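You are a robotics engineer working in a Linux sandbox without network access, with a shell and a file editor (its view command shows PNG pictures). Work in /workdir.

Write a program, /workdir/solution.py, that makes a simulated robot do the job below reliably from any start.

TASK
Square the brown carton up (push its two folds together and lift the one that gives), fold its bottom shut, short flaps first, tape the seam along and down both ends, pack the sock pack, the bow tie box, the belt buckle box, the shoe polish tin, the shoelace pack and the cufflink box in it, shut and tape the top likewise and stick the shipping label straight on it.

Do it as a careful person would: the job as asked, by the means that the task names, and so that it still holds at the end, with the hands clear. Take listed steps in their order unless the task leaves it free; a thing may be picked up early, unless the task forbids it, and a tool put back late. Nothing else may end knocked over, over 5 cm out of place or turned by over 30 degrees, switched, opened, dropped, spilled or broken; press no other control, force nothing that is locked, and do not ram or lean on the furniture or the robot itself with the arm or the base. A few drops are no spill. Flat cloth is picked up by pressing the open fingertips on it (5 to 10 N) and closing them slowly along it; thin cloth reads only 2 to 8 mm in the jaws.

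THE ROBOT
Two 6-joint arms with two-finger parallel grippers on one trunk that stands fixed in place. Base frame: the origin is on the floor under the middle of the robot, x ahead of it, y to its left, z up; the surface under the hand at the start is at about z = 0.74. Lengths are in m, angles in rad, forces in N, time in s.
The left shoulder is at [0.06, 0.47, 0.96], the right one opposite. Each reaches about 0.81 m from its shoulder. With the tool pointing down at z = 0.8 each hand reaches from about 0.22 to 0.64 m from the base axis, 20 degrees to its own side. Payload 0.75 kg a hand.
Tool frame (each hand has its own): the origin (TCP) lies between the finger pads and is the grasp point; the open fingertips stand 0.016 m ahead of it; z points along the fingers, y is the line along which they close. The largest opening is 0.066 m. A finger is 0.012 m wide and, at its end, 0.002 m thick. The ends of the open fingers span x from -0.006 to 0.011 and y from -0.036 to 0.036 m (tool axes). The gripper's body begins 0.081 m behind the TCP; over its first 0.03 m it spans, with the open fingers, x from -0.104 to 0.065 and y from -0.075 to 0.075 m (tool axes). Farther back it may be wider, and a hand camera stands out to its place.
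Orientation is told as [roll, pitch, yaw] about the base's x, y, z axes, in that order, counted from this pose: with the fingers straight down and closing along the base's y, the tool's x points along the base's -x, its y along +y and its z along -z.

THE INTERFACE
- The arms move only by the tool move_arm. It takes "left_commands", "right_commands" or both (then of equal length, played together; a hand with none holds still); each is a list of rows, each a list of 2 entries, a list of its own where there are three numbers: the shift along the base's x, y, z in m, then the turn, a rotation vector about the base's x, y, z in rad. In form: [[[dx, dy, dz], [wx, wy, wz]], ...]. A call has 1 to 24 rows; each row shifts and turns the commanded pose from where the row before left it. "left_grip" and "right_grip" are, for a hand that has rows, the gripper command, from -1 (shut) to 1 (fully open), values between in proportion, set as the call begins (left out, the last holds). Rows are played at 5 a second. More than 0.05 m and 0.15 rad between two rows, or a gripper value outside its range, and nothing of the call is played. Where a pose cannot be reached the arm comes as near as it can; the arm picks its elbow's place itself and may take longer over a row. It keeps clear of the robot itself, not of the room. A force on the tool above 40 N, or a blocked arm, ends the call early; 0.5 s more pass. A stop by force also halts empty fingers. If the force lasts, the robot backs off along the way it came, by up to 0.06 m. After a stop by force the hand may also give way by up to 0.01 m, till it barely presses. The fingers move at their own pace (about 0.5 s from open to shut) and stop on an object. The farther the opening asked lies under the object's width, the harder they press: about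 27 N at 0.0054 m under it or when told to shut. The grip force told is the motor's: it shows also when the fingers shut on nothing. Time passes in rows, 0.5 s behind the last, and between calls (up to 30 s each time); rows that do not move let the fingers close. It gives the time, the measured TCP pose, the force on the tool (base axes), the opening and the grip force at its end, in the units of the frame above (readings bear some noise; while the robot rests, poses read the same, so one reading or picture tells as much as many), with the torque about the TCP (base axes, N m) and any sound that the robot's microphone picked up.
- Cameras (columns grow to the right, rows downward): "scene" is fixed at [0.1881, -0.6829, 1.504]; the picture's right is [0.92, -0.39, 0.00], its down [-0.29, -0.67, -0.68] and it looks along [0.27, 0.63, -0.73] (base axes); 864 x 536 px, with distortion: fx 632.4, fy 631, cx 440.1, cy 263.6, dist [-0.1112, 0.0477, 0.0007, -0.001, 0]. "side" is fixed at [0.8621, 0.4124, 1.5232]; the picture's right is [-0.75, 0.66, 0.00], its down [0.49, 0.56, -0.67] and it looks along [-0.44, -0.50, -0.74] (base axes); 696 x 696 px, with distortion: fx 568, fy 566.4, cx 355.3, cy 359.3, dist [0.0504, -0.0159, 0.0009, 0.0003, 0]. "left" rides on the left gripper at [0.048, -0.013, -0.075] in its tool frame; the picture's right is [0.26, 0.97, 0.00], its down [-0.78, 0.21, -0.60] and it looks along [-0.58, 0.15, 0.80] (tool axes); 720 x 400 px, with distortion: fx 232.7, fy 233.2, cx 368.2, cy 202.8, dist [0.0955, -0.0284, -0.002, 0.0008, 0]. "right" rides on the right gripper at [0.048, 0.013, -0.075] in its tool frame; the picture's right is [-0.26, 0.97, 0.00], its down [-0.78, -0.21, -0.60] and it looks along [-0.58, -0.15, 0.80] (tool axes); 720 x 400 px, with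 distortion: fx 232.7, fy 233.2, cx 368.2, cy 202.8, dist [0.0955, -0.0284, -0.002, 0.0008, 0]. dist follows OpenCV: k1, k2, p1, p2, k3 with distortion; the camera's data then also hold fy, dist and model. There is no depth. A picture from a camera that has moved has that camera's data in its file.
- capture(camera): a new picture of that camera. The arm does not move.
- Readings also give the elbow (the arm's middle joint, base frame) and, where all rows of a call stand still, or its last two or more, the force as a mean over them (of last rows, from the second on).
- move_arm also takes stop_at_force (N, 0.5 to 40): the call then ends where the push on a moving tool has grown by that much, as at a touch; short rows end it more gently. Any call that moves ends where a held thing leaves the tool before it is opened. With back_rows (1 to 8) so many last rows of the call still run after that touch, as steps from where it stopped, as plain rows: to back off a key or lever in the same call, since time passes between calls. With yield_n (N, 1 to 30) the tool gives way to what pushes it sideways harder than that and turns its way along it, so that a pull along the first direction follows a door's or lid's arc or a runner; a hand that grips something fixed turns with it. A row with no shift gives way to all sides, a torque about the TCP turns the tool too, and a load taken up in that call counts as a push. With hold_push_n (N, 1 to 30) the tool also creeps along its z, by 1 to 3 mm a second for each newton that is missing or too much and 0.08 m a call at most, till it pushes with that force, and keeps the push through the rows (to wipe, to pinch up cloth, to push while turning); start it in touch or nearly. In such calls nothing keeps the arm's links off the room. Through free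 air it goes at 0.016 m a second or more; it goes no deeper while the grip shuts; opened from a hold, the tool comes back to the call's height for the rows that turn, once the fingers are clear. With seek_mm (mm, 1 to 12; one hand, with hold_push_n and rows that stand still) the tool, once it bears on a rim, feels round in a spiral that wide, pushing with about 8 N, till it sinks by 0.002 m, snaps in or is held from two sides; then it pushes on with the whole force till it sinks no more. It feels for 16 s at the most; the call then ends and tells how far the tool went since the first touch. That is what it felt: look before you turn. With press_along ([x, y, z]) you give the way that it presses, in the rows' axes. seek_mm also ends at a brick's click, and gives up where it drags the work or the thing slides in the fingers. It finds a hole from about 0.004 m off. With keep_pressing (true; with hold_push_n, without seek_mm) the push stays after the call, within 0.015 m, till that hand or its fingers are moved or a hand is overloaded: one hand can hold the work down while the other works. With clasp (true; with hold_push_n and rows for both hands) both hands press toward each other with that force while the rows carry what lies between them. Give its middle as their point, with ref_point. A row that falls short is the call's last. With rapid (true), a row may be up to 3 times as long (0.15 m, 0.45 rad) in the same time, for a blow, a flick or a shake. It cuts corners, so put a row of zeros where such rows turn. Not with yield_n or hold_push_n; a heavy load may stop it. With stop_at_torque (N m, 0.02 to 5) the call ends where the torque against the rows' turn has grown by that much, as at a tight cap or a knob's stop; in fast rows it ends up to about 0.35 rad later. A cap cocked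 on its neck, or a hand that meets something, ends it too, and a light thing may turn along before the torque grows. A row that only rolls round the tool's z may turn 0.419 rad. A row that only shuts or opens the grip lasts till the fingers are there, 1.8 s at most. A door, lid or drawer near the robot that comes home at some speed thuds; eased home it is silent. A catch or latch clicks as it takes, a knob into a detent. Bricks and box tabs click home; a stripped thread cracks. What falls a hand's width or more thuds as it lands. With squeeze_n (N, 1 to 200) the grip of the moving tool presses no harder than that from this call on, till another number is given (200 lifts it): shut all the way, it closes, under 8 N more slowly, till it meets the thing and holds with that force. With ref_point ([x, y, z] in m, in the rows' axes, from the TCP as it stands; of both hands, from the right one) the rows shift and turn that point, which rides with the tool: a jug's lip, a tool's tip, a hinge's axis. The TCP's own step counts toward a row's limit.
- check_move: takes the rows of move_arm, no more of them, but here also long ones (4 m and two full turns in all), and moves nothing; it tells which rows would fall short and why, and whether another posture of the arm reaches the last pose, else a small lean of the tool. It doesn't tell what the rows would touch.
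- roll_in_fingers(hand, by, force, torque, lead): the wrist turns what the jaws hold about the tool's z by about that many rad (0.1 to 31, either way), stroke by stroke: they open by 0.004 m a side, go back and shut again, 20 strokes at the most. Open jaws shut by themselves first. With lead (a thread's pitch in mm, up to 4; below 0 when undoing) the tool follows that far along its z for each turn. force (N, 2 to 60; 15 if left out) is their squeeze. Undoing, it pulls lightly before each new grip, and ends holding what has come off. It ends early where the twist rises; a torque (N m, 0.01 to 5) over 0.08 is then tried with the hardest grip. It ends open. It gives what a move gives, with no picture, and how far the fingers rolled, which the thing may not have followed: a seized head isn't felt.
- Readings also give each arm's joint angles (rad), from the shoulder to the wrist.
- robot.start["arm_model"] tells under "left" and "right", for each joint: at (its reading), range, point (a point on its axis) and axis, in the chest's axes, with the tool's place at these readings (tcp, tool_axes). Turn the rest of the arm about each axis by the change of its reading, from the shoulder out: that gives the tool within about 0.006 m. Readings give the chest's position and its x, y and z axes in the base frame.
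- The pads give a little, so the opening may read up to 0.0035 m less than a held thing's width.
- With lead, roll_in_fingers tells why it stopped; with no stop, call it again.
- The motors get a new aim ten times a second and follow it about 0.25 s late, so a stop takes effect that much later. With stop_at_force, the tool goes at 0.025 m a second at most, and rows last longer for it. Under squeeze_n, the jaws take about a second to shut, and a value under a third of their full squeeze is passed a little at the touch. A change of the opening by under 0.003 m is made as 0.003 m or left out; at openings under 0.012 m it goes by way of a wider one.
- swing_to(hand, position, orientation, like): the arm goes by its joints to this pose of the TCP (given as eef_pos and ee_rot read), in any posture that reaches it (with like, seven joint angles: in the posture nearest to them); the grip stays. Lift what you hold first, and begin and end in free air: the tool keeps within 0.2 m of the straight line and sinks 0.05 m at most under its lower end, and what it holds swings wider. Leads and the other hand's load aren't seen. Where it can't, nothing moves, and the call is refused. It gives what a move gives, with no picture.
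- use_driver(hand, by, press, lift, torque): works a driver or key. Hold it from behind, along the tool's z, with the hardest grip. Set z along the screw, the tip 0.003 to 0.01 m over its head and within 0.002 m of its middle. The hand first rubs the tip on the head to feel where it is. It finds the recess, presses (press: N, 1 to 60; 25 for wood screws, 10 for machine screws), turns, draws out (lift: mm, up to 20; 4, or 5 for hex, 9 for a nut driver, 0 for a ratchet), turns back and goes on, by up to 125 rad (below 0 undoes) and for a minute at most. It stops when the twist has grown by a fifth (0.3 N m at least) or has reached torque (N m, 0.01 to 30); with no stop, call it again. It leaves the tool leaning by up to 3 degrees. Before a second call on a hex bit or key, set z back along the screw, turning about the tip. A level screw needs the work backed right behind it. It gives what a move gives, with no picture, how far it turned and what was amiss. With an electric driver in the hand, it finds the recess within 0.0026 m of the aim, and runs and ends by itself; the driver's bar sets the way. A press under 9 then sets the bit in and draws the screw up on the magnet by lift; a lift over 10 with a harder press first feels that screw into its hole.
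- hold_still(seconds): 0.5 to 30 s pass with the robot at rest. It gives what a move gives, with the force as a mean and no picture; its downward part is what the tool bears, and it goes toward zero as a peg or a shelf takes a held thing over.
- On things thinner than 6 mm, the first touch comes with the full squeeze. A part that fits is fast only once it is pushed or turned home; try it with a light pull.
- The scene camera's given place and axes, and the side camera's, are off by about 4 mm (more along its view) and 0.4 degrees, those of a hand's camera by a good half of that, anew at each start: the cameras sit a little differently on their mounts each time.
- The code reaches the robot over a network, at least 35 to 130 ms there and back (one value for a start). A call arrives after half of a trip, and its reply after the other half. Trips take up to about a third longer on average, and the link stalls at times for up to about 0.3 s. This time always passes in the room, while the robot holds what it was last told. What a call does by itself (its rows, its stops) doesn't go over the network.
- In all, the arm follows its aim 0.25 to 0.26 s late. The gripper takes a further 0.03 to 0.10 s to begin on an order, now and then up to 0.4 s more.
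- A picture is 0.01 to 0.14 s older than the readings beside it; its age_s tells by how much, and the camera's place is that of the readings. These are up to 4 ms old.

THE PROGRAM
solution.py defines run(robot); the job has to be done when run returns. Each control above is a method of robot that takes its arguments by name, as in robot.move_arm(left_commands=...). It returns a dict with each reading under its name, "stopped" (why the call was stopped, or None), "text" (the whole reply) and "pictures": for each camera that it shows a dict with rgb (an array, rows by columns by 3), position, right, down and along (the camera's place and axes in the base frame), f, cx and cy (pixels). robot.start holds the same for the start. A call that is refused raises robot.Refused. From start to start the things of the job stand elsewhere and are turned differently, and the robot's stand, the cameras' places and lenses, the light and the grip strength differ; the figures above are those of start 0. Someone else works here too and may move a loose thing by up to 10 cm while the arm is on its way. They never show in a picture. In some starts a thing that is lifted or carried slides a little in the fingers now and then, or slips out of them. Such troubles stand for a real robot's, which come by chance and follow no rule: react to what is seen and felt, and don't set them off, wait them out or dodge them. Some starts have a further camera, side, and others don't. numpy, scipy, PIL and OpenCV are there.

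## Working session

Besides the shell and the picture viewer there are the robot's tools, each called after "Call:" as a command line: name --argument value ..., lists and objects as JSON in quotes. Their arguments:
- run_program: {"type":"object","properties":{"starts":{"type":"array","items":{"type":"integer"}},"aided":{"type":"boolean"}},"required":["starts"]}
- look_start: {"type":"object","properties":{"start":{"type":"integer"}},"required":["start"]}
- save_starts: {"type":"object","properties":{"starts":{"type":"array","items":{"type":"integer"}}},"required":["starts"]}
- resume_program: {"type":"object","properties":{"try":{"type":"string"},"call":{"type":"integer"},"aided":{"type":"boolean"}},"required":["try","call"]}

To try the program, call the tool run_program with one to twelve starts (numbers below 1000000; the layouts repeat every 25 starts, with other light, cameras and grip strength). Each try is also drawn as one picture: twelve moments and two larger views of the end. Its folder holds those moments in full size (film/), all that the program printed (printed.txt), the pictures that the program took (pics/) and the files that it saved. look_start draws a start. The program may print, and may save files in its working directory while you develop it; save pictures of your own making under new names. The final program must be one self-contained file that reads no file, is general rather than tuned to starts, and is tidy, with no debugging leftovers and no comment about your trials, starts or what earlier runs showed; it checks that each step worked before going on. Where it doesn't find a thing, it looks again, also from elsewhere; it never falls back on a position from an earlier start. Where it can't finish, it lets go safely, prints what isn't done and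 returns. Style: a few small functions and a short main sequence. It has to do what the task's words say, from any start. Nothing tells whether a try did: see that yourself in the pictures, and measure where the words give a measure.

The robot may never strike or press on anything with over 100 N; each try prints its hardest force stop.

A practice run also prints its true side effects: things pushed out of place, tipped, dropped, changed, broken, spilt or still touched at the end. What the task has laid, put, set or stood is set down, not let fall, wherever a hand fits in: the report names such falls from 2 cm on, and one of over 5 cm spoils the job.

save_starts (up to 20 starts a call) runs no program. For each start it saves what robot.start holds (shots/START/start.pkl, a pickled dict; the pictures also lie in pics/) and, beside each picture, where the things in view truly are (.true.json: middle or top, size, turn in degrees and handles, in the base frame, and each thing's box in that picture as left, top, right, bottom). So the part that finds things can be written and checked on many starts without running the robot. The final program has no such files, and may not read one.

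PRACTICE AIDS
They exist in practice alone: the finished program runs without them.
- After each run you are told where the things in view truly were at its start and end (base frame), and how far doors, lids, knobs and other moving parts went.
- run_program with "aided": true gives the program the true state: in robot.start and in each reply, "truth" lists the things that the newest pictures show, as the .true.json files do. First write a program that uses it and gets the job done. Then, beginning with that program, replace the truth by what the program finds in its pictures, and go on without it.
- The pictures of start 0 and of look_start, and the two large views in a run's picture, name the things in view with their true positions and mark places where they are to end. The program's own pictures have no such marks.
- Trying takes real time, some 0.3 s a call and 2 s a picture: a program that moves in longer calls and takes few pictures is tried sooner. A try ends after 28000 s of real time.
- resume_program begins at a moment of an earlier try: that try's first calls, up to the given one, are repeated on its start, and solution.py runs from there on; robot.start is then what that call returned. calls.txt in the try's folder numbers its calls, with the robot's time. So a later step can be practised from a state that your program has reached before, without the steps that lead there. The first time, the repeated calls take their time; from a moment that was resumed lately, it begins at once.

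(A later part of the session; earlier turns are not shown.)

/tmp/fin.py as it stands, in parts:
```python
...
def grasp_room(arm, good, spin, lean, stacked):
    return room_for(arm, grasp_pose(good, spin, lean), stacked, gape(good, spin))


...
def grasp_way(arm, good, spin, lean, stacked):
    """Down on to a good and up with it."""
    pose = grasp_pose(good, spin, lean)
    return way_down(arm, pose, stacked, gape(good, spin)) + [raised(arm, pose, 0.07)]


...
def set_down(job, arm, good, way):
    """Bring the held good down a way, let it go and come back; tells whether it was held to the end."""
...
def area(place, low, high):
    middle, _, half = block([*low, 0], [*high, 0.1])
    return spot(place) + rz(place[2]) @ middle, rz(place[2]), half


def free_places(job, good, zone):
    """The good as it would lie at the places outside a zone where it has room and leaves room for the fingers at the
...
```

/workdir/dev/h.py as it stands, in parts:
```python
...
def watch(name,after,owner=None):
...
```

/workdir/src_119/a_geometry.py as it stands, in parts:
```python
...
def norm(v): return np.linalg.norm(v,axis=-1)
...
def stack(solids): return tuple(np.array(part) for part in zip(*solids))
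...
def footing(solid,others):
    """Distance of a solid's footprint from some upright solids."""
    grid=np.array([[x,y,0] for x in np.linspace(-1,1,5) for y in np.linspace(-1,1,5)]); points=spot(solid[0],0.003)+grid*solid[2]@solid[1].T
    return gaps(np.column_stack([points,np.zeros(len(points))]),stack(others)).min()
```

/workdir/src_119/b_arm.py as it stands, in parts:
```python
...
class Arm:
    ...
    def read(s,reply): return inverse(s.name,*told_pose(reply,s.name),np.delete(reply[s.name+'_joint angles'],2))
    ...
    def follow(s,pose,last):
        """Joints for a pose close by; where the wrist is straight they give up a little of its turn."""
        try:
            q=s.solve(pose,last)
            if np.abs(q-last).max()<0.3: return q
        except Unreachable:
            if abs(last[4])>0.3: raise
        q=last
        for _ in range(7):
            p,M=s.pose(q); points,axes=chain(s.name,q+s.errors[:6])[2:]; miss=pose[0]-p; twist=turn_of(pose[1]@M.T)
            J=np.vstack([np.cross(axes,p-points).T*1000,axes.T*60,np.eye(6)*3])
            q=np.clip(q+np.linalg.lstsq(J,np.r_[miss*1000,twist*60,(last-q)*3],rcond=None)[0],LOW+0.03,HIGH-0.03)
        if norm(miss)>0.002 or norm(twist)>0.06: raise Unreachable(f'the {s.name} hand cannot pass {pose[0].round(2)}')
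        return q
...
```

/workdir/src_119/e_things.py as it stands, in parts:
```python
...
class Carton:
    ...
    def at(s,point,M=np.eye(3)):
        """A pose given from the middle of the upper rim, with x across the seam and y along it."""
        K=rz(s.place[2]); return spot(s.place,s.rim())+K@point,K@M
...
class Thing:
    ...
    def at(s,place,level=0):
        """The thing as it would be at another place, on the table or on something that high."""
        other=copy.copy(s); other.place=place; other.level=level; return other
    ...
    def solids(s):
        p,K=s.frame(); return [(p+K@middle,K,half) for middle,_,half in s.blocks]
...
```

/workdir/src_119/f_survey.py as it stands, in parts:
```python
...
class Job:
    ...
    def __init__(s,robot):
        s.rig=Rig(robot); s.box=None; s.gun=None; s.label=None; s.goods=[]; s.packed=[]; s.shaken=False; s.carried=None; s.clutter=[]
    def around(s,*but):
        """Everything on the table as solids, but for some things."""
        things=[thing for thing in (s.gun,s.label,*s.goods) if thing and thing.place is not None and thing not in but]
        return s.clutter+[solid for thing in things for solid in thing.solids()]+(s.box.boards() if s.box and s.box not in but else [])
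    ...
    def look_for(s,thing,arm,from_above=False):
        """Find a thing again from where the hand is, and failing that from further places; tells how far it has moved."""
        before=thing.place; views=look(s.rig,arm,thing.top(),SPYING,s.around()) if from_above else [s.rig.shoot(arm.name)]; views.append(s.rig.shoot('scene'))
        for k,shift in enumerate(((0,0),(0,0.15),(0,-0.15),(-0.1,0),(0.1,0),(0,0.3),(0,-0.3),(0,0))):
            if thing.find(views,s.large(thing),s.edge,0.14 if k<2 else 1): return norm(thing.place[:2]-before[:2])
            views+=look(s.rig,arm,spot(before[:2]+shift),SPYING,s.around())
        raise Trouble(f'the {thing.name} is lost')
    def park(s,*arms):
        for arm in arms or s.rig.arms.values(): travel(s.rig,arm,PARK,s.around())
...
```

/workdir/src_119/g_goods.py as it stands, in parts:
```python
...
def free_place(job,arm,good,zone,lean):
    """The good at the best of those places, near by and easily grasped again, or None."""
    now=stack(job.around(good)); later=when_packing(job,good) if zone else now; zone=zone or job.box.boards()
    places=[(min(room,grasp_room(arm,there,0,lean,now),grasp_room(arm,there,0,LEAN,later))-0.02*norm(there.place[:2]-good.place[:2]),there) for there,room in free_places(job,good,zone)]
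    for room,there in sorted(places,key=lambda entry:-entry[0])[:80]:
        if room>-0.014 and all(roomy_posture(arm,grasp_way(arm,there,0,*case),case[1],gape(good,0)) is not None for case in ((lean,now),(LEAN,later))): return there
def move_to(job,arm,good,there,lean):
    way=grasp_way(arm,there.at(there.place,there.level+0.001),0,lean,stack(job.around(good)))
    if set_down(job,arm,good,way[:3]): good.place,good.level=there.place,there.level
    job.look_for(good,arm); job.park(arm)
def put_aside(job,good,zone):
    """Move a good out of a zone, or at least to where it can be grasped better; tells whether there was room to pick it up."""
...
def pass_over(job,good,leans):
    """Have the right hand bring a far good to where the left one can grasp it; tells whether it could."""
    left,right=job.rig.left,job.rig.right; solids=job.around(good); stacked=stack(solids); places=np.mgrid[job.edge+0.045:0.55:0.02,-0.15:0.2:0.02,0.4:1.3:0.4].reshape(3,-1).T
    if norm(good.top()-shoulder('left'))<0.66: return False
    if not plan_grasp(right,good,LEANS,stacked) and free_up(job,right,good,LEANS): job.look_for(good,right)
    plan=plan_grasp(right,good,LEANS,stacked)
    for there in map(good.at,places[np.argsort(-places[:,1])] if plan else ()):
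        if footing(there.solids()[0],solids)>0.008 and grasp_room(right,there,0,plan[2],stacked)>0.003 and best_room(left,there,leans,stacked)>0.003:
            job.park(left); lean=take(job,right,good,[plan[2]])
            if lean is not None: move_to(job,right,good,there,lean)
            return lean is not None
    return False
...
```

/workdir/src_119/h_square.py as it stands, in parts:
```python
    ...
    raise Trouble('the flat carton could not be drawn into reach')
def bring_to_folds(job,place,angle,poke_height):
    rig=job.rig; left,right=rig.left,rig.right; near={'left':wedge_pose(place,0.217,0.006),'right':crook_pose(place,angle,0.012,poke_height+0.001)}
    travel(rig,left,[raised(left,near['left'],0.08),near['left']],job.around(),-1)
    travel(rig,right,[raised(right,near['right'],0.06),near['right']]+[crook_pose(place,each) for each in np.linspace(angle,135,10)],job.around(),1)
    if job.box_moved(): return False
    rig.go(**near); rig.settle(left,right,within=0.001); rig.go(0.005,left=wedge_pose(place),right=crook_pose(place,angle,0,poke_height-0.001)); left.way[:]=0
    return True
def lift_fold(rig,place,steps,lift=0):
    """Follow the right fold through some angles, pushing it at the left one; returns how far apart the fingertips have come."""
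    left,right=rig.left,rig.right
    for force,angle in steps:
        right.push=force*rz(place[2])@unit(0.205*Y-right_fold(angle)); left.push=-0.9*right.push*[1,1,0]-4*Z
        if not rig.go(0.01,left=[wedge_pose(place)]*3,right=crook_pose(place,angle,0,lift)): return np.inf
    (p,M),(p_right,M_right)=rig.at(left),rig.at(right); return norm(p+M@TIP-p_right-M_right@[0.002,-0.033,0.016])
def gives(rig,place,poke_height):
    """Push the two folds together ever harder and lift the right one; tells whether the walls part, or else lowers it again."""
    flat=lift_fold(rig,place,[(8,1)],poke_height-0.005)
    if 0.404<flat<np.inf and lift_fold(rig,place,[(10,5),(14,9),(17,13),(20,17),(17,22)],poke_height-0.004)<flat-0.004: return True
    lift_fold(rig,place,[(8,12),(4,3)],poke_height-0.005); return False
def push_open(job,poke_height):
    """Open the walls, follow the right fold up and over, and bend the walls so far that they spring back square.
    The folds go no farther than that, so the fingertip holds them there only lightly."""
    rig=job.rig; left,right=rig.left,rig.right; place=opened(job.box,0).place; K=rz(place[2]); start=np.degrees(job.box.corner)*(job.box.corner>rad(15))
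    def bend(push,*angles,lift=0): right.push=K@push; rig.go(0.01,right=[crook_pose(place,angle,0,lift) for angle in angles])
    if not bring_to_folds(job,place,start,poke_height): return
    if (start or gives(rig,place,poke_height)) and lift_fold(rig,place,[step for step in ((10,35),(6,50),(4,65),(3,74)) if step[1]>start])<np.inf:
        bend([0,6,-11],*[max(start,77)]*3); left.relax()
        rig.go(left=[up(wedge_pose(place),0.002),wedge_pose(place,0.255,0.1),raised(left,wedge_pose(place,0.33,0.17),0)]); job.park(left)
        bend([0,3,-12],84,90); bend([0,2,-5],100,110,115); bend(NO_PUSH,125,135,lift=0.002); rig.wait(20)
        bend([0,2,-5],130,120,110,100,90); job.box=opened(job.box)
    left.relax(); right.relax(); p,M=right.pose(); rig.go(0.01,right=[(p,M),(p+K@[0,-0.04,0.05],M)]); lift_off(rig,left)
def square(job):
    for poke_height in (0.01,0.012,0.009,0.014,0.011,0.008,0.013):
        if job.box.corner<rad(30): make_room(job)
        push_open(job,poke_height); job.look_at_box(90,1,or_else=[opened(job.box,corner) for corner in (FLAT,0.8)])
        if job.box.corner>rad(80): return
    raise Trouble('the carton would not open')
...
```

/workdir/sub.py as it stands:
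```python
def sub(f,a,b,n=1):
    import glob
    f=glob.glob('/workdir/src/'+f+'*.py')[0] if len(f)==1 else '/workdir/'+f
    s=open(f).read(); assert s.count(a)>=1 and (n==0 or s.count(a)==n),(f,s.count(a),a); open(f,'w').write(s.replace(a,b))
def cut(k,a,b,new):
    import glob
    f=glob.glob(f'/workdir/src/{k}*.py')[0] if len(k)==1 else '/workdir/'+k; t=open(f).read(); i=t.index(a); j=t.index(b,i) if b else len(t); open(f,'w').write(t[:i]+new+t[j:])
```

```bash
cd /workdir; python3 - <<'E'
import re,glob,numpy as np,collections
pat=re.compile(r'^(\d+) m r at \[([^\]]*)\] err \[([^\]]*)\] rot \[[^\]]*\] push \[([^\]]*)\]')
rows=[]
for f in sorted(glob.glob('runs/*/log.txt')):
    n=int(f.split('/')[1][:3])
    if n<60: continue
    T=open(f).read()
    if '## STEP 1' not in T: continue
    T=T.split('## STEP 1 ')[1].split('## STEP 2')[0] if '## STEP 1 ' in T else ''
    R=[(int(m[1]),*[np.array(m[k].split(),float) for k in (2,3,4)]) for m in map(pat.match,T.split('\n')) if m]
    k=0
    for i,(c,p,e,F) in enumerate(R):
        if abs(np.linalg.norm(F)-8)<0.15 and abs(F[2]+0.1)<0.06 and i+1<len(R):
            nxt=[np.linalg.norm(r[3]) for r in R[i+1:i+8]]
            out='over' if abs(nxt[0]-8)<0.2 else ('open' if len(nxt)>5 and abs(nxt[5]-10)<0.3 else 'nogive')
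            rows.append((f.split('/')[1],k,p[2],e[1],out)); k+=1
print(len(rows),collections.Counter((r[1],r[4]) for r in rows))
for z in np.arange(0.762,0.780,0.001):
    c=collections.Counter(r[4] for r in rows if abs(r[2]-z)<0.0005)
    if c: print(f'{z:.3f}',dict(c))
print([r for r in rows if r[4]!='open'][-30:])
E
```

```text
138 Counter({(0, 'open'): 69, (1, 'open'): 16, (0, 'nogive'): 15, (1, 'over'): 9, (2, 'open'): 9, (0, 'over'): 7, (1, 'nogive'): 3, (2, 'nogive'): 3, (3, 'open'): 3, (3, 'over'): 2, (2, 'over'): 1, (4, 'open'): 1})
0.763 {'over': 1}
0.766 {'over': 1, 'nogive': 4, 'open': 1}
0.767 {'over': 1, 'nogive': 8, 'open': 1}
0.768 {'over': 1, 'nogive': 3, 'open': 9}
0.769 {'open': 18, 'nogive': 5}
0.770 {'open': 30, 'nogive': 1}
0.771 {'open': 20}
0.772 {'open': 19, 'over': 4}
0.773 {'over': 5}
0.774 {'over': 5}
0.775 {'over': 1}
[('081_start44', 1, np.float64(0.767), np.float64(1.0), 'nogive'), ('081_start44', 2, np.float64(0.767), np.float64(1.0), 'nogive'), ('083_start56', 1, np.float64(0.773), np.float64(17.0), 'over'), ('083_start62', 0, np.float64(0.767), np.float64(2.0), 'nogive'), ('086_start53', 0, np.float64(0.767), np.float64(-1.0), 'nogive'), ('086_start56', 1, np.float64(0.773), np.float64(16.0), 'over'), ('086_start62', 0, np.float64(0.768), np.float64(3.0), 'nogive'), ('086_start62', 1, np.float64(0.77), np.float64(2.0), 'nogive'), ('086_start62', 2, np.float64(0.767), np.float64(2.0), 'nogive'), ('086_start63', 0, np.float64(0.769), np.float64(0.0), 'nogive'), ('086_start98', 0, np.float64(0.772), np.float64(21.0), 'over'), ('086_start98', 1, np.float64(0.774), np.float64(22.0), 'over'), ('091_start114', 0, np.float64(0.772), np.float64(21.0), 'over'), ('091_start114', 1, np.float64(0.772), np.float64(22.0), 'over'), ('091_start119', 0,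 np.float64(0.766), np.float64(3.0), 'nogive'), ('095_start1002', 0, np.float64(0.769), np.float64(1.0), 'nogive'), ('095_start1013', 0, np.float64(0.769), np.float64(2.0), 'nogive'), ('095_start119', 0, np.float64(0.767), np.float64(3.0), 'nogive'), ('097_start213', 0, np.float64(0.769), np.float64(0.0), 'nogive'), ('097_start222', 0, np.float64(0.773), np.float64(19.0), 'over'), ('097_start222', 1, np.float64(0.773), np.float64(19.0), 'over'), ('113_start246', 0, np.float64(0.775), np.float64(16.0), 'over'), ('113_start246', 1, np.float64(0.773), np.float64(13.0), 'over'), ('113_start27', 0, np.float64(0.769), np.float64(3.0), 'nogive'), ('113_start36', 0, np.float64(0.774), np.float64(21.0), 'over'), ('113_start36', 1, np.float64(0.774), np.float64(19.0), 'over'), ('113_start36', 3, np.float64(0.774), np.float64(29.0), 'over'), ('115_start14', 0, np.float64(0.772), np.float64(18.0), 'over'), ('115_start14', 1, np.float64(0.774), np.float64(23.0), 'over'), ('115_start2', 0, np.float64(0.768), np.float64(1.0), 'nogive')]
```

```bash
cd /workdir; python3 - <<'E'
exec(open('/workdir/sub.py').read())
sub('h','def bring_to_folds(job,place,angle,poke_height):\n    rig=job.rig; left,right=rig.left,rig.right; near=','def bring_to_folds(job,place,angle):\n    rig=job.rig; left,right=rig.left,rig.right; poke_height=job.poke_height; near=')
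cut('h','def gives(','def push_open(','''def gives(job,place):
    """Push the two folds together ever harder and lift the right one; tells whether the walls part, or else lowers it again.
    The next poke is then aimed lower if the fingertip rode over the fold, and higher if it did not."""
    rig=job.rig; height=job.poke_height; flat=lift_fold(rig,place,[(8,1)],height-0.005); caught=flat>0.404
    if caught and flat<np.inf and lift_fold(rig,place,[(10,5),(14,9),(17,13),(20,17),(17,22)],height-0.004)<flat-0.004: return True
    job.poke_height=np.clip(height+(0.002 if caught else -0.0025),0.003,0.016); lift_fold(rig,place,[(8,12),(4,3)],height-0.005); return False
''')
sub('h','def push_open(job,poke_height):','def push_open(job):')
sub('h','bring_to_folds(job,place,start,poke_height)','bring_to_folds(job,place,start)')
sub('h','gives(rig,place,poke_height))','gives(job,place))')
sub('h','    for poke_height in (0.01,0.012,0.009,0.014,0.011,0.008,0.013):\n','    for _ in range(7):\n')
sub('h','push_open(job,poke_height); job.look','push_open(job); job.look')
sub('f','s.carried=None; s.clutter=[]','s.carried=None; s.clutter=[]; s.barred=[]; s.poke_height=0.01')
sub('g','for there,room in free_places(job,good,zone)]','for there,room in free_places(job,good,zone+job.barred)]')
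sub('g','''    way=grasp_way(arm,there.at(there.place,there.level+0.001),0,lean,stack(job.around(good)))
    if set_down(job,arm,good,way[:3]): good.place,good.level=there.place,there.level
    job.look_for(good,arm); job.park(arm)
''','''    """Set the held good down at another place, which stays barred if the good does not come down there."""
    way=grasp_way(arm,there.at(there.place,there.level+0.001),0,lean,stack(job.around(good))); job.barred.append(area(there.place,[-0.02,-0.02],[0.02,0.02]))
    if set_down(job,arm,good,way[:3]): good.place,good.level=there.place,there.level
    job.barred.pop(); job.look_for(good,arm); job.park(arm)
''')
sub('g','if footing(there.solids()[0],solids)>0.008 and grasp_room(right','if footing(there.solids()[0],solids+job.barred)>0.008 and grasp_room(right')
E
cat sub.py; grep -n "poke_height\|barred" src/*.py | cut -c1-200; grep -n "def footing" -A8 src/*.py; grep -n "def travel" -A32 src/c_plan.py
cat > /tmp/expw.py <<'E'
watch('gives',lambda out,t,job,place:log('##',COUNT[0],'gives',out,job.poke_height))
watch('free_place',lambda out,t,job,arm,good,zone,lean:log('##',COUNT[0],'free_place',good.name,out and (out.place,out.level),len(job.barred)))
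E
EXP=/tmp/expw.py ./mk 2
```

```text
def sub(f,a,b,n=1):
    import glob
    f=glob.glob('/workdir/src/'+f+'*.py')[0] if len(f)==1 else '/workdir/'+f
    s=open(f).read(); assert s.count(a)>=1 and (n==0 or s.count(a)==n),(f,s.count(a),a); open(f,'w').write(s.replace(a,b))
def cut(k,a,b,new):
    import glob
    f=glob.glob(f'/workdir/src/{k}*.py')[0] if len(k)==1 else '/workdir/'+k; t=open(f).read(); i=t.index(a); j=t.index(b,i) if b else len(t); open(f,'w').write(t[:i]+new+t[j:])
src/f_survey.py:9:        s.rig=Rig(robot); s.box=None; s.gun=None; s.label=None; s.goods=[]; s.packed=[]; s.shaken=False; s.carried=None; s.clutter=[]; s.barred=[]; s.poke_height=0.01
src/g_goods.py:123:    places=[(min(room,grasp_room(arm,there,0,lean,now),grasp_room(arm,there,0,LEAN,later))-0.02*norm(there.place[:2]-good.place[:2]),there) for there,room in free_places(job,good,zo
src/g_goods.py:127:    """Set the held good down at another place, which stays barred if the good does not come down there."""
src/g_goods.py:128:    way=grasp_way(arm,there.at(there.place,there.level+0.001),0,lean,stack(job.around(good))); job.barred.append(area(there.place,[-0.02,-0.02],[0.02,0.02]))
src/g_goods.py:130:    job.barred.pop(); job.look_for(good,arm); job.park(arm)
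src/g_goods.py:145:        if footing(there.solids()[0],solids+job.barred)>0.008 and grasp_room(right,there,0,plan[2],stacked)>0.003 and best_room(left,there,leans,stacked)>0.003:
src/h_square.py:55:    rig=job.rig; left,right=rig.left,rig.right; poke_height=job.poke_height; near={'left':wedge_pose(place,0.217,0.006),'right':crook_pose(place,angle,0.012,poke_height+0.001)}
src/h_square.py:59:    rig.go(**near); rig.settle(left,right,within=0.001); rig.go(0.005,left=wedge_pose(place),right=crook_pose(place,angle,0,poke_height-0.001)); left.way[:]=0
src/h_square.py:71:    rig=job.rig; height=job.poke_height; flat=lift_fold(rig,place,[(8,1)],height-0.005); caught=flat>0.404
src/h_square.py:73:    job.poke_height=np.clip(height+(0.002 if caught else -0.0025),0.003,0.016); lift_fold(rig,place,[(8,12),(4,3)],height-0.005); return False
src/a_geometry.py:42:def footing(solid,others):
src/a_geometry.py-43-    """Distance of a solid's footprint from some upright solids."""
src/a_geometry.py-44-    grid=np.array([[x,y,0] for x in np.linspace(-1,1,5) for y in np.linspace(-1,1,5)]); points=spot(solid[0],0.003)+grid*solid[2]@solid[1].T
src/a_geometry.py-45-    return gaps(np.column_stack([points,np.zeros(len(points))]),stack(others)).min()
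85:def travel(rig,arm,goal,solids,grip=None):
86-    """Bring an arm through free air to some joints, or to the start of a list of poses."""
87-    q=posture(arm,goal) if isinstance(goal,list) else goal; arm.relax()
88-    if grip is not None and grip!=arm.grip: rig.grip(arm,grip)
89-    for _ in range(4):
90-        if np.allclose(arm.q,q) or all(rig.slew(arm,corner) for corner in route(arm,q,rig.other(arm),solids)): return
91-    raise Unreachable(f'the {arm.name} arm is held up on its way')
```

Call:
run_program --starts '[264,284,14,36,222,62,119,246]' --aided true

```text
start 264: the program ran to its end; ended at 584 s after 264 calls; force stops 0; side effects: none; picture: runs/120_start264/film.png
truly, at the start (base frame, m): brown carton middle [0.48, -0.135, 0.742], turned -90.0 degrees; sock pack middle [0.355, 0.07, 0.759], turned -87.0 degrees; brown carton inside top [0.433, -0.135, 0.828], turned -90.0 degrees; bow tie box middle [0.441, 0.099, 0.753], turned 5.0 degrees; belt buckle box middle [0.51, 0.193, 0.752], turned -94.0 degrees; shoe polish tin middle [0.312, 0.247, 0.751], turned -89.0 degrees; shoelace pack middle [0.446, 0.033, 0.75], turned -7.0 degrees; cufflink box middle [0.543, 0.098, 0.755], turned 154.0 degrees; shipping label middle [0.64, 0.125, 0.815], turned -90.0 degrees; small sail middle [0.405, 0.282, 0.779], turned -90.0 degrees; small sail middle [0.405, 0.337, 0.779], turned -90.0 degrees; brown carton front bottom flap middle [0.384, -0.135, 0.742], turned to 0.0 degrees (shut 90.0, open 0.0); brown carton left bottom flap middle [0.388, -0.1, 0.749], turned to 0.0 degrees (shut 90.0, open 0.0); brown carton back bottom flap middle [0.384, -0.305, 0.752], turned to 0.0 degrees (shut 90.0, open 0.0); sail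 stand middle [0.405, 0.335, 0.77], turned -90.0 degrees; brown carton left wall middle [0.48, -0.1, 0.749], turned to 2.0 degrees (shut 90.0, open 0.0)
truly, at the end (base frame, m): brown carton middle [0.451, -0.148, 0.742], turned -81.0 degrees; sock pack middle [0.324, 0.142, 0.759], turned 10.0 degrees; brown carton inside top [0.404, -0.155, 0.828], turned -81.0 degrees; bow tie box middle [0.441, 0.099, 0.753], turned 5.0 degrees; belt buckle box middle [0.51, 0.193, 0.752], turned -94.0 degrees; shoe polish tin middle [0.312, 0.247, 0.751], turned -89.0 degrees; shoelace pack middle [0.417, 0.189, 0.75], turned 42.0 degrees; cufflink box middle [0.543, 0.098, 0.755], turned 154.0 degrees; shipping label middle [0.64, 0.125, 0.815], turned -90.0 degrees; ship cabin middle [0.37, 0.815, 0.759], turned -82.0 degrees; lifeboat middle [0.355, 0.665, 0.748], turned -100.0 degrees; large sail middle [0.405, 0.932, 0.784], turned -90.0 degrees; model cannon middle [0.356, 0.532, 0.751], turned -115.0 degrees
truly, parts that move: brown carton front bottom flap turns from 90 (shut) to 0 (open) degrees: 0 at the start, 0 to 0.5 on the way, 0.5 at the end; brown carton left bottom flap turns from 90 (shut) to 0 (open) degrees: 0 at the start, 0 to 0 on the way, 0 at the end; brown carton back bottom flap turns from 90 (shut) to 0 (open) degrees: 0 at the start, 0 to 0 on the way, 0 at the end; brown carton left wall turns from 90 (shut) to 0 (open) degrees: 2 at the start, 2 to 135 on the way, 90.5 at the end; brown carton right bottom flap turns from 90 (shut) to 0 (open) degrees: -0 at the start, -0 to -0 on the way, -0 at the end; brown carton back wall turns from 90 (shut) to 0 (open) degrees: 178 at the start, 45 to 178 on the way, 89.5 at the end; brown carton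 right wall turns from 90 (shut) to 0 (open) degrees: 2 at the start, 2 to 135 on the way, 90.5 at the end; brown carton back top flap turns from 90 (shut) to 0 (open) degrees: 0 at the start, 0 to 0 on the way, 0 at the end
done 1

start 284: the program ran to its end; ended at 728 s after 376 calls; force stops 0; side effects: none; picture: runs/120_start284/film.png
truly, at the start (base frame, m): brown carton middle [0.574, -0.297, 0.742], turned -92.0 degrees; sock pack middle [0.342, -0.022, 0.759], turned -84.0 degrees; brown carton inside top [0.527, -0.295, 0.828], turned -92.0 degrees; bow tie box middle [0.387, -0.153, 0.753], turned -91.0 degrees; belt buckle box middle [0.445, 0.036, 0.752], turned -87.0 degrees; shoe polish tin middle [0.546, 0.01, 0.751], turned -94.0 degrees; shoelace pack middle [0.501, -0.094, 0.75], turned -156.0 degrees; cufflink box middle [0.31, 0.101, 0.755], turned 12.0 degrees; shipping label middle [0.64, -0.085, 0.815], turned -85.0 degrees; small sail middle [0.405, 0.131, 0.779], turned -90.0 degrees; small sail middle [0.405, 0.186, 0.779], turned -90.0 degrees; small sail middle [0.405, 0.241, 0.779], turned -90.0 degrees; sail stand middle [0.405, 0.185, 0.77], turned -90.0 degrees; brown carton front bottom flap middle [0.477, -0.293, 0.742], turned to 0.0 degrees (shut 90.0, open 0.0); brown carton left bottom flap middle [0.483, -0.258, 0.749], turned to 0.0 degrees (shut 90.0, open 0.0); topmast middle [0.54, 0.105, 0.783], turned -70.0 degrees
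truly, at the end (base frame, m): brown carton middle [0.476, -0.187, 0.742], turned -74.0 degrees; sock pack middle [0.317, 0.288, 0.759], turned 44.0 degrees; brown carton inside top [0.431, -0.2, 0.828], turned -74.0 degrees; bow tie box middle [0.534, 0.289, 0.753], turned -3.0 degrees; belt buckle box middle [0.419, 0.319, 0.752], turned -62.0 degrees; shoe polish tin middle [0.651, 0.233, 0.751], turned -164.0 degrees; shoelace pack middle [0.665, 0.147, 0.75], turned 127.0 degrees; cufflink box middle [0.318, 0.147, 0.755], turned -2.0 degrees; shipping label middle [0.64, -0.085, 0.815], turned -85.0 degrees; large sail middle [0.405, 0.781, 0.784], turned -90.0 degrees; ship cabin middle [0.37, 0.665, 0.759], turned -82.0 degrees; sail stand middle [0.405, 0.835, 0.775], turned -90.0 degrees; lifeboat middle [0.355, 0.515, 0.748], turned -100.0 degrees
truly, parts that move: brown carton front bottom flap turns from 90 (shut) to 0 (open) degrees: 0 at the start, 0 to 0.1 on the way, 0.1 at the end; brown carton left bottom flap turns from 90 (shut) to 0 (open) degrees: 0 at the start, 0 to 0 on the way, 0 at the end; brown carton back bottom flap turns from 90 (shut) to 0 (open) degrees: 0 at the start, 0 to 0 on the way, 0 at the end; brown carton right bottom flap turns from 90 (shut) to 0 (open) degrees: -0 at the start, -0 to -0 on the way, 0 at the end; brown carton left wall turns from 90 (shut) to 0 (open) degrees: 2 at the start, 2 to 135 on the way, 93.3 at the end; brown carton back wall turns from 90 (shut) to 0 (open) degrees: 178 at the start, 45 to 178 on the way, 86.7 at the end; brown carton right wall turns from 90 (shut) to 0 (open) degrees: 2 at the start, 2 to 135 on the way, 93.3 at the end; brown carton right top flap turns from 90 (shut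) to 0 (open) degrees: -0 at the start, -0 to 0.1 on the way, 0.1 at the end
done 1

start 14: the program ran to its end; ended at 627 s after 275 calls; force stops 0; side effects: none; picture: runs/120_start14/film.png
truly, at the start (base frame, m): brown carton middle [0.48, -0.135, 0.742], turned -90.0 degrees; sock pack middle [0.355, 0.07, 0.759], turned -87.0 degrees; brown carton inside top [0.433, -0.135, 0.828], turned -90.0 degrees; bow tie box middle [0.441, 0.099, 0.753], turned 5.0 degrees; belt buckle box middle [0.51, 0.193, 0.752], turned -94.0 degrees; shoe polish tin middle [0.312, 0.247, 0.751], turned -89.0 degrees; shoelace pack middle [0.446, 0.033, 0.75], turned -7.0 degrees; cufflink box middle [0.543, 0.098, 0.755], turned 154.0 degrees; shipping label middle [0.64, 0.125, 0.815], turned -90.0 degrees; small sail middle [0.405, 0.282, 0.779], turned -90.0 degrees; brown carton left bottom flap middle [0.388, -0.1, 0.749], turned to 0.0 degrees (shut 90.0, open 0.0); small sail middle [0.405, 0.337, 0.779], turned -90.0 degrees; brown carton front bottom flap middle [0.384, -0.135, 0.742], turned to 0.0 degrees (shut 90.0, open 0.0); topmast middle [0.54, 0.255, 0.783], turned -70.0 degrees; sail stand middle [0.405, 0.335, 0.77], turned -90.0 degrees; brown carton left wall middle [0.48, -0.1, 0.749], turned to 2.0 degrees (shut 90.0, open 0.0)
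truly, at the end (base frame, m): brown carton middle [0.475, -0.147, 0.742], turned -79.0 degrees; sock pack middle [0.329, 0.142, 0.759], turned 0.0 degrees; brown carton inside top [0.429, -0.156, 0.828], turned -79.0 degrees; bow tie box middle [0.441, 0.102, 0.753], turned 3.0 degrees; belt buckle box middle [0.51, 0.193, 0.752], turned -94.0 degrees; shoe polish tin middle [0.312, 0.247, 0.751], turned -89.0 degrees; shoelace pack middle [0.636, 0.238, 0.75], turned -47.0 degrees; cufflink box middle [0.543, 0.098, 0.755], turned 154.0 degrees; shipping label middle [0.64, 0.125, 0.815], turned -90.0 degrees; ship cabin middle [0.37, 0.815, 0.759], turned -82.0 degrees; lifeboat middle [0.355, 0.665, 0.748], turned -100.0 degrees; large sail middle [0.405, 0.932, 0.784], turned -90.0 degrees; model cannon middle [0.356, 0.532, 0.751], turned -115.0 degrees
truly, parts that move: brown carton left bottom flap turns from 90 (shut) to 0 (open) degrees: 0 at the start, 0 to 0 on the way, 0 at the end; brown carton front bottom flap turns from 90 (shut) to 0 (open) degrees: 0 at the start, 0 to 0.1 on the way, 0.1 at the end; brown carton left wall turns from 90 (shut) to 0 (open) degrees: 2 at the start, 2 to 135 on the way, 91.1 at the end; brown carton back bottom flap turns from 90 (shut) to 0 (open) degrees: 0 at the start, 0 to 0 on the way, 0 at the end; brown carton right bottom flap turns from 90 (shut) to 0 (open) degrees: -0 at the start, -0 to -0 on the way, 0 at the end; brown carton back wall turns from 90 (shut) to 0 (open) degrees: 178 at the start, 45 to 178 on the way, 88.9 at the end; brown carton right wall turns from 90 (shut) to 0 (open) degrees: 2 at the start, 2 to 135 on the way, 91.1 at the end; brown carton back top flap turns from 90 (shut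) to 0 (open) degrees: 0 at the start, 0 to 0 on the way, 0 at the end
done 1

start 36: the program ran to its end; ended at 519 s after 230 calls; force stops 0; side effects: none; picture: runs/120_start36/film.png
truly, at the start (base frame, m): brown carton middle [0.48, -0.085, 0.742], turned -90.0 degrees; sock pack middle [0.356, 0.097, 0.759], turned 85.0 degrees; brown carton inside top [0.433, -0.085, 0.828], turned -90.0 degrees; bow tie box middle [0.44, 0.12, 0.753], turned -92.0 degrees; belt buckle box middle [0.44, 0.227, 0.752], turned -87.0 degrees; shoe polish tin middle [0.507, 0.178, 0.751], turned -87.0 degrees; shoelace pack middle [0.61, 0.275, 0.75], turned 0.0 degrees; cufflink box middle [0.318, 0.214, 0.755], turned 92.0 degrees; shipping label middle [0.64, 0.175, 0.815], turned -90.0 degrees; small sail middle [0.405, 0.331, 0.779], turned -90.0 degrees; small sail middle [0.405, 0.386, 0.779], turned -90.0 degrees; topmast middle [0.54, 0.305, 0.783], turned -70.0 degrees; small sail middle [0.405, 0.441, 0.779], turned -90.0 degrees; brown carton left bottom flap middle [0.388, -0.05, 0.749], turned to 0.0 degrees (shut 90.0, open 0.0); sail stand middle [0.405, 0.385, 0.77], turned -90.0 degrees; brown carton front bottom flap middle [0.384, -0.085, 0.742], turned to 0.0 degrees (shut 90.0, open 0.0)
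truly, at the end (base frame, m): brown carton middle [0.469, -0.103, 0.742], turned -86.0 degrees; sock pack middle [0.326, 0.142, 0.759], turned 179.0 degrees; brown carton inside top [0.422, -0.106, 0.828], turned -86.0 degrees; bow tie box middle [0.649, 0.349, 0.753], turned -36.0 degrees; belt buckle box middle [0.44, 0.227, 0.752], turned -87.0 degrees; shoe polish tin middle [0.507, 0.178, 0.751], turned -87.0 degrees; shoelace pack middle [0.61, 0.275, 0.75], turned 0.0 degrees; cufflink box middle [0.318, 0.214, 0.755], turned 92.0 degrees; shipping label middle [0.64, 0.175, 0.815], turned -90.0 degrees; lifeboat middle [0.355, 0.715, 0.748], turned -100.0 degrees; ship cabin middle [0.37, 0.865, 0.759], turned -82.0 degrees; model cannon middle [0.356, 0.582, 0.751], turned -115.0 degrees; large sail middle [0.405, 0.981, 0.784], turned -90.0 degrees
truly, parts that move: brown carton left bottom flap turns from 90 (shut) to 0 (open) degrees: 0 at the start, 0 to 0 on the way, 0 at the end; brown carton front bottom flap turns from 90 (shut) to 0 (open) degrees: 0 at the start, 0 to 0.4 on the way, 0.4 at the end; brown carton left wall turns from 90 (shut) to 0 (open) degrees: 2 at the start, 2 to 90.5 on the way, 90.5 at the end; brown carton back bottom flap turns from 90 (shut) to 0 (open) degrees: 0 at the start, 0 to 0 on the way, 0 at the end; brown carton right bottom flap turns from 90 (shut) to 0 (open) degrees: -0 at the start, -0 to -0 on the way, -0 at the end; brown carton back wall turns from 90 (shut) to 0 (open) degrees: 178 at the start, 45 to 178 on the way, 89.5 at the end; brown carton right wall turns from 90 (shut) to 0 (open) degrees: 2 at the start, 2 to 135 on the way, 90.5 at the end; brown carton back top flap turns from 90 (shut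) to 0 (open) degrees: 0 at the start, 0 to 0 on the way, 0 at the end
done 1

start 222: the program ran to its end; ended at 429 s after 203 calls; force stops 0; side effects: none; picture: runs/120_start222/film.png
truly, at the start (base frame, m): brown carton middle [0.48, -0.085, 0.742], turned -90.0 degrees; sock pack middle [0.355, 0.12, 0.759], turned -87.0 degrees; brown carton inside top [0.433, -0.085, 0.828], turned -90.0 degrees; bow tie box middle [0.44, 0.12, 0.753], turned -92.0 degrees; belt buckle box middle [0.44, 0.227, 0.752], turned -87.0 degrees; shoe polish tin middle [0.523, 0.225, 0.751], turned -90.0 degrees; shoelace pack middle [0.542, 0.14, 0.75], turned -146.0 degrees; cufflink box middle [0.335, 0.243, 0.755], turned -34.0 degrees; shipping label middle [0.64, 0.175, 0.815], turned -90.0 degrees; small sail middle [0.405, 0.331, 0.779], turned -90.0 degrees; small sail middle [0.405, 0.386, 0.779], turned -90.0 degrees; topmast middle [0.54, 0.305, 0.783], turned -70.0 degrees; sail stand middle [0.405, 0.385, 0.77], turned -90.0 degrees; small sail middle [0.405, 0.441, 0.779], turned -90.0 degrees; brown carton left bottom flap middle [0.388, -0.05, 0.749], turned to 0.0 degrees (shut 90.0, open 0.0); topmast middle [0.54, 0.365, 0.783], turned -80.0 degrees
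truly, at the end (base frame, m): brown carton middle [0.477, -0.087, 0.742], turned -90.0 degrees; sock pack middle [0.329, 0.156, 0.759], turned 1.0 degrees; brown carton inside top [0.43, -0.087, 0.828], turned -90.0 degrees; bow tie box middle [0.639, 0.299, 0.753], turned -41.0 degrees; belt buckle box middle [0.44, 0.227, 0.752], turned -87.0 degrees; shoe polish tin middle [0.523, 0.225, 0.751], turned -90.0 degrees; shoelace pack middle [0.535, 0.145, 0.75], turned 145.0 degrees; cufflink box middle [0.335, 0.243, 0.755], turned -34.0 degrees; shipping label middle [0.64, 0.175, 0.815], turned -90.0 degrees; lifeboat middle [0.355, 0.715, 0.748], turned -100.0 degrees; ship cabin middle [0.37, 0.865, 0.759], turned -82.0 degrees; model cannon middle [0.356, 0.582, 0.751], turned -115.0 degrees; large sail middle [0.405, 0.981, 0.784], turned -90.0 degrees
truly, parts that move: brown carton left bottom flap turns from 90 (shut) to 0 (open) degrees: 0 at the start, 0 to 0 on the way, -0 at the end; brown carton front bottom flap turns from 90 (shut) to 0 (open) degrees: 0 at the start, 0 to 0.2 on the way, 0.2 at the end; brown carton back bottom flap turns from 90 (shut) to 0 (open) degrees: 0 at the start, 0 to 0 on the way, 0 at the end; brown carton right bottom flap turns from 90 (shut) to 0 (open) degrees: -0 at the start, -0 to -0 on the way, 0 at the end; brown carton left wall turns from 90 (shut) to 0 (open) degrees: 2 at the start, 2 to 119.4 on the way, 89.7 at the end; brown carton back wall turns from 90 (shut) to 0 (open) degrees: 178 at the start, 45 to 178 on the way, 90.3 at the end; brown carton right wall turns from 90 (shut) to 0 (open) degrees: 2 at the start, 2 to 135 on the way, 89.7 at the end; brown carton back top flap turns from 90 (shut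) to 0 (open) degrees: 0 at the start, 0 to 0 on the way, 0 at the end
done 1

start 62: the program ran to its end; ended at 445 s after 203 calls; force stops 0; side effects: none; picture: runs/120_start62/film.png
truly, at the start (base frame, m): brown carton middle [0.343, -0.169, 0.742], turned -70.0 degrees; sock pack middle [0.326, 0.051, 0.759], turned -101.0 degrees; brown carton inside top [0.299, -0.185, 0.828], turned -70.0 degrees; bow tie box middle [0.431, 0.07, 0.753], turned -81.0 degrees; belt buckle box middle [0.387, 0.165, 0.752], turned -81.0 degrees; shoe polish tin middle [0.519, 0.019, 0.751], turned 130.0 degrees; shoelace pack middle [0.274, 0.237, 0.75], turned 91.0 degrees; cufflink box middle [0.299, 0.144, 0.755], turned 173.0 degrees; shipping label middle [0.609, 0.134, 0.815], turned -91.0 degrees; brown carton back top flap middle [0.492, -0.296, 0.752], turned to 0.0 degrees (shut 90.0, open 0.0); brown carton back wall middle [0.401, -0.329, 0.752], turned to 178.0 degrees (shut 90.0, open 0.0); brown carton front top flap middle [0.434, -0.136, 0.742], turned to 0.0 degrees (shut 90.0, open 0.0); brown carton left top flap middle [0.418, -0.105, 0.749], turned to 0.0 degrees (shut 90.0, open 0.0); brown carton left wall middle [0.331, -0.136, 0.749], turned to 2.0 degrees (shut 90.0, open 0.0); brown carton back bottom flap middle [0.31, -0.362, 0.752], turned to 0.0 degrees (shut 90.0, open 0.0); brown carton front bottom flap middle [0.253, -0.202, 0.742], turned to 0.0 degrees (shut 90.0, open 0.0)
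truly, at the end (base frame, m): brown carton middle [0.359, -0.172, 0.742], turned -75.0 degrees; sock pack middle [0.577, 0.257, 0.759], turned -103.0 degrees; bow tie box middle [0.483, 0.128, 0.753], turned -14.0 degrees; belt buckle box middle [0.387, 0.165, 0.752], turned -81.0 degrees; shoe polish tin middle [0.584, 0.341, 0.751], turned 66.0 degrees; shoelace pack middle [0.274, 0.237, 0.75], turned 91.0 degrees; cufflink box middle [0.299, 0.144, 0.755], turned 173.0 degrees; shipping label middle [0.609, 0.134, 0.815], turned -91.0 degrees; model cannon middle [0.306, 0.532, 0.751], turned -115.0 degrees; ship hull middle [0.5, 0.645, 0.791], turned -90.0 degrees
truly, parts that move: brown carton back top flap turns from 90 (shut) to 0 (open) degrees: 0 at the start, 0 to 0 on the way, 0 at the end; brown carton back wall turns from 90 (shut) to 0 (open) degrees: 178 at the start, 45 to 178 on the way, 86.5 at the end; brown carton front top flap turns from 90 (shut) to 0 (open) degrees: 0 at the start, 0 to 0.1 on the way, 0.1 at the end; brown carton left top flap turns from 90 (shut) to 0 (open) degrees: 0 at the start, 0 to 0 on the way, -0 at the end; brown carton left wall turns from 90 (shut) to 0 (open) degrees: 2 at the start, 2 to 135 on the way, 93.5 at the end; brown carton back bottom flap turns from 90 (shut) to 0 (open) degrees: 0 at the start, -3 to 0 on the way, -1.2 at the end; brown carton front bottom flap turns from 90 (shut) to 0 (open) degrees: 0 at the start, 0 to 0.1 on the way, 0.1 at the end; brown carton left bottom flap turns from 90 (shut) to 0 (open) degrees: 0 at the start, 0 to 9.2 on the way, 1.5 at the end
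done 1

start 119: the program ran to its end; ended at 593 s after 276 calls; force stops 0; side effects: none; picture: runs/120_start119/film.png
truly, at the start (base frame, m): sock pack middle [0.355, 0.02, 0.759], turned -87.0 degrees; brown carton inside top [0.49, -0.214, 0.828], turned -93.0 degrees; bow tie box middle [0.44, 0.02, 0.753], turned -92.0 degrees; belt buckle box middle [0.44, 0.127, 0.752], turned -87.0 degrees; shoe polish tin middle [0.544, 0.137, 0.751], turned -33.0 degrees; shoelace pack middle [0.518, 0.02, 0.75], turned -86.0 degrees; cufflink box middle [0.313, 0.129, 0.755], turned 163.0 degrees; shipping label middle [0.64, 0.075, 0.815], turned -90.0 degrees; brown carton front bottom flap middle [0.441, -0.211, 0.742], turned to 0.0 degrees (shut 90.0, open 0.0); brown carton back bottom flap middle [0.432, -0.381, 0.752], turned to 0.0 degrees (shut 90.0, open 0.0); brown carton left bottom flap middle [0.447, -0.176, 0.749], turned to 0.0 degrees (shut 90.0, open 0.0); small sail middle [0.405, 0.231, 0.779], turned -90.0 degrees; brown carton back wall middle [0.528, -0.386, 0.752], turned to 178.0 degrees (shut 90.0, open 0.0); brown carton left wall middle [0.539, -0.181, 0.749], turned to 2.0 degrees (shut 90.0, open 0.0); small sail middle [0.405, 0.286, 0.779], turned -90.0 degrees; brown carton right wall middle [0.526, -0.421, 0.745], turned to 2.0 degrees (shut 90.0, open 0.0)
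truly, at the end (base frame, m): brown carton middle [0.473, -0.169, 0.742], turned -72.0 degrees; sock pack middle [0.314, 0.383, 0.759], turned -99.0 degrees; brown carton inside top [0.429, -0.184, 0.828], turned -72.0 degrees; bow tie box middle [0.651, 0.205, 0.753], turned -19.0 degrees; belt buckle box middle [0.44, 0.127, 0.752], turned -87.0 degrees; shoe polish tin middle [0.544, 0.137, 0.751], turned -33.0 degrees; shoelace pack middle [0.314, 0.22, 0.75], turned 34.0 degrees; cufflink box middle [0.313, 0.129, 0.755], turned 163.0 degrees; shipping label middle [0.64, 0.075, 0.815], turned -90.0 degrees; ship cabin middle [0.37, 0.765, 0.759], turned -82.0 degrees; large sail middle [0.405, 0.881, 0.784], turned -90.0 degrees; lifeboat middle [0.355, 0.615, 0.748], turned -100.0 degrees; sail stand middle [0.405, 0.935, 0.775], turned -90.0 degrees
truly, parts that move: brown carton front bottom flap turns from 90 (shut) to 0 (open) degrees: 0 at the start, 0 to 0.4 on the way, 0.4 at the end; brown carton back bottom flap turns from 90 (shut) to 0 (open) degrees: 0 at the start, 0 to 0 on the way, 0 at the end; brown carton left bottom flap turns from 90 (shut) to 0 (open) degrees: 0 at the start, 0 to 0 on the way, 0 at the end; brown carton back wall turns from 90 (shut) to 0 (open) degrees: 178 at the start, 45 to 178 on the way, 88.6 at the end; brown carton left wall turns from 90 (shut) to 0 (open) degrees: 2 at the start, 2 to 135 on the way, 91.4 at the end; brown carton right wall turns from 90 (shut) to 0 (open) degrees: 2 at the start, 2 to 135 on the way, 91.4 at the end; brown carton front top flap turns from 90 (shut) to 0 (open) degrees: 0 at the start, 0 to 0.1 on the way, 0.1 at the end; brown carton back top flap turns from 90 (shut) to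 0 (open) degrees: 0 at the start, 0 to 0 on the way, 0 at the end
done 1

start 246: the program ran to its end; ended at 468 s after 218 calls; force stops 0; side effects: none; picture: runs/120_start246/film.png
truly, at the start (base frame, m): brown carton middle [0.431, -0.092, 0.742], turned -87.0 degrees; sock pack middle [0.293, 0.097, 0.759], turned -100.0 degrees; brown carton inside top [0.384, -0.095, 0.828], turned -87.0 degrees; bow tie box middle [0.39, 0.114, 0.753], turned -89.0 degrees; belt buckle box middle [0.376, 0.227, 0.752], turned -101.0 degrees; shoe polish tin middle [0.462, 0.222, 0.751], turned -121.0 degrees; shoelace pack middle [0.492, 0.114, 0.75], turned -88.0 degrees; cufflink box middle [0.298, 0.201, 0.755], turned -76.0 degrees; shipping label middle [0.589, 0.131, 0.815], turned -61.0 degrees; brown carton left bottom flap middle [0.337, -0.062, 0.749], turned to 0.0 degrees (shut 90.0, open 0.0); brown carton front bottom flap middle [0.335, -0.098, 0.742], turned to 0.0 degrees (shut 90.0, open 0.0); brown carton left wall middle [0.429, -0.057, 0.749], turned to 2.0 degrees (shut 90.0, open 0.0); brown carton back bottom flap middle [0.344, -0.267, 0.752], turned to 0.0 degrees (shut 90.0, open 0.0); brown carton back wall middle [0.441, -0.262, 0.752], turned to 178.0 degrees (shut 90.0, open 0.0); brown carton left top flap middle [0.522, -0.052, 0.749], turned to 0.0 degrees (shut 90.0, open 0.0); brown carton front top flap middle [0.527, -0.087, 0.742], turned to 0.0 degrees (shut 90.0, open 0.0)
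truly, at the end (base frame, m): brown carton middle [0.426, -0.102, 0.742], turned -87.0 degrees; sock pack middle [0.288, 0.128, 0.759], turned 24.0 degrees; brown carton inside top [0.379, -0.104, 0.828], turned -87.0 degrees; bow tie box middle [0.583, 0.274, 0.753], turned 79.0 degrees; belt buckle box middle [0.376, 0.227, 0.752], turned -101.0 degrees; shoe polish tin middle [0.462, 0.222, 0.751], turned -121.0 degrees; shoelace pack middle [0.482, 0.139, 0.75], turned 171.0 degrees; cufflink box middle [0.298, 0.201, 0.755], turned -76.0 degrees; shipping label middle [0.591, 0.128, 0.815], turned -56.0 degrees; model cannon middle [0.306, 0.582, 0.751], turned -115.0 degrees; ship hull middle [0.5, 0.696, 0.791], turned -90.0 degrees; small sail middle [0.355, 0.442, 0.779], turned -90.0 degrees
truly, parts that move: brown carton left bottom flap turns from 90 (shut) to 0 (open) degrees: 0 at the start, 0 to 0 on the way, -0 at the end; brown carton front bottom flap turns from 90 (shut) to 0 (open) degrees: 0 at the start, 0 to 0.1 on the way, 0.1 at the end; brown carton left wall turns from 90 (shut) to 0 (open) degrees: 2 at the start, 2 to 91 on the way, 91 at the end; brown carton back bottom flap turns from 90 (shut) to 0 (open) degrees: 0 at the start, 0 to 0 on the way, 0 at the end; brown carton back wall turns from 90 (shut) to 0 (open) degrees: 178 at the start, 45 to 178 on the way, 89 at the end; brown carton left top flap turns from 90 (shut) to 0 (open) degrees: 0 at the start, 0 to 0 on the way, 0 at the end; brown carton front top flap turns from 90 (shut) to 0 (open) degrees: 0 at the start, 0 to 0.1 on the way, 0.1 at the end; brown carton right bottom flap turns from 90 (shut) to 0 (open) degrees: -0 at the start, -0 to -0 on the way, 0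 at the end
done 1
```

```bash
cd /workdir; for d in runs/120_*; do echo $d; grep "gives\|free_place shoe polish" $d/log.txt | cut -c1-120; done; python3 final.py; cp solution.py final_121.py; rm -rf src_121; cp -r src src_121; wc solution.py; diff final_119.py solution.py
```

```text
runs/120_start119
## 210 gives False 0s
## 210 gives False 0.012
## 248 gives True 0s
## 248 gives True 0.012
runs/120_start14
## 179 gives True 0s
## 179 gives True 0.01
## 247 gives True 0s
## 247 gives True 0.01
runs/120_start222
## 176 gives True 0s
## 176 gives True 0.01
runs/120_start246
## 193 gives True 0s
## 193 gives True 0.01
runs/120_start264
## 166 gives True 0s
## 166 gives True 0.01
## 236 gives True 0s
## 236 gives True 0.01
runs/120_start284
## 133 free_place shoe polish tin (array([ 0.651,  0.236, -1.25 ]), 0) 0
## 348 gives True 0s
## 348 gives True 0.01
runs/120_start36
## 145 gives False 0s
## 145 gives False 0.0075
## 203 gives True 0s
## 203 gives True 0.0075
runs/120_start62
## 141 free_place shoe polish tin (array([ 0.594,  0.332, -1.649]), 0) 0
## 177 gives True 0s
## 177 gives True 0.01
3274 lines, longest 118 over 0
  3273  16586 128236 solution.py
1356a1357,1358
>         self.barred = []
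>         self.poke_height = 0.01
1849c1851
<         for there, room in free_places(job, good, zone)
---
>         for there, room in free_places(job, good, zone + job.barred)
1862a1865
>     """Set the held good down at another place, which stays barred if the good does not come down there."""
1863a1867
>     job.barred.append(area(there.place, [-0.02, -0.02], [0.02, 0.02]))
1865a1870
>     job.barred.pop()
1898c1903,1904
<             footing(there.solids()[0], solids) > 0.008 and grasp_room(right, there, 0, plan[2], stacked) > 0.003
---
>             footing(there.solids()[0], solids + job.barred) > 0.008
>             and grasp_room(right, there, 0, plan[2], stacked) > 0.003
2172c2178
< def bring_to_folds(job, place, angle, poke_height):
---
> def bring_to_folds(job, place, angle):
2174a2181
>     poke_height = job.poke_height
2206c2213
< def gives(rig, place, poke_height):
---
> def gives(job, place):
2208c2215
<     again.
---
>     again. The next poke is then aimed lower if the fingertip rode over the fold, and higher if it did not.
2210c2217,2220
<     flat = lift_fold(rig, place, [(8, 1)], poke_height - 0.005)
---
>     rig = job.rig
>     height = job.poke_height
>     flat = lift_fold(rig, place, [(8, 1)], height - 0.005)
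>     caught = flat > 0.404
2212,2215c2222,2223
<         0.404 < flat < np.inf
<         and lift_fold(
<             rig, place, [(10, 5), (14, 9), (17, 13), (20, 17), (17, 22)], poke_height - 0.004
<         ) < flat - 0.004
---
>         caught and flat < np.inf
>         and lift_fold(rig, place, [(10, 5), (14, 9), (17, 13), (20, 17), (17, 22)], height - 0.004) < flat - 0.004
2218c2226,2227
<     lift_fold(rig, place, [(8, 12), (4, 3)], poke_height - 0.005)
---
>     job.poke_height = np.clip(height + (0.002 if caught else -0.0025), 0.003, 0.016)
>     lift_fold(rig, place, [(8, 12), (4, 3)], height - 0.005)
2222c2231
< def push_open(job, poke_height):
---
> def push_open(job):
2236c2245
<     if not bring_to_folds(job, place, start, poke_height):
---
>     if not bring_to_folds(job, place, start):
2239c2248
<         (start or gives(rig, place, poke_height))
---
>         (start or gives(job, place))
2267c2276
<     for poke_height in (0.01, 0.012, 0.009, 0.014, 0.011, 0.008, 0.013):
---
>     for _ in range(7):
2270c2279
<         push_open(job, poke_height)
---
>         push_open(job)
```

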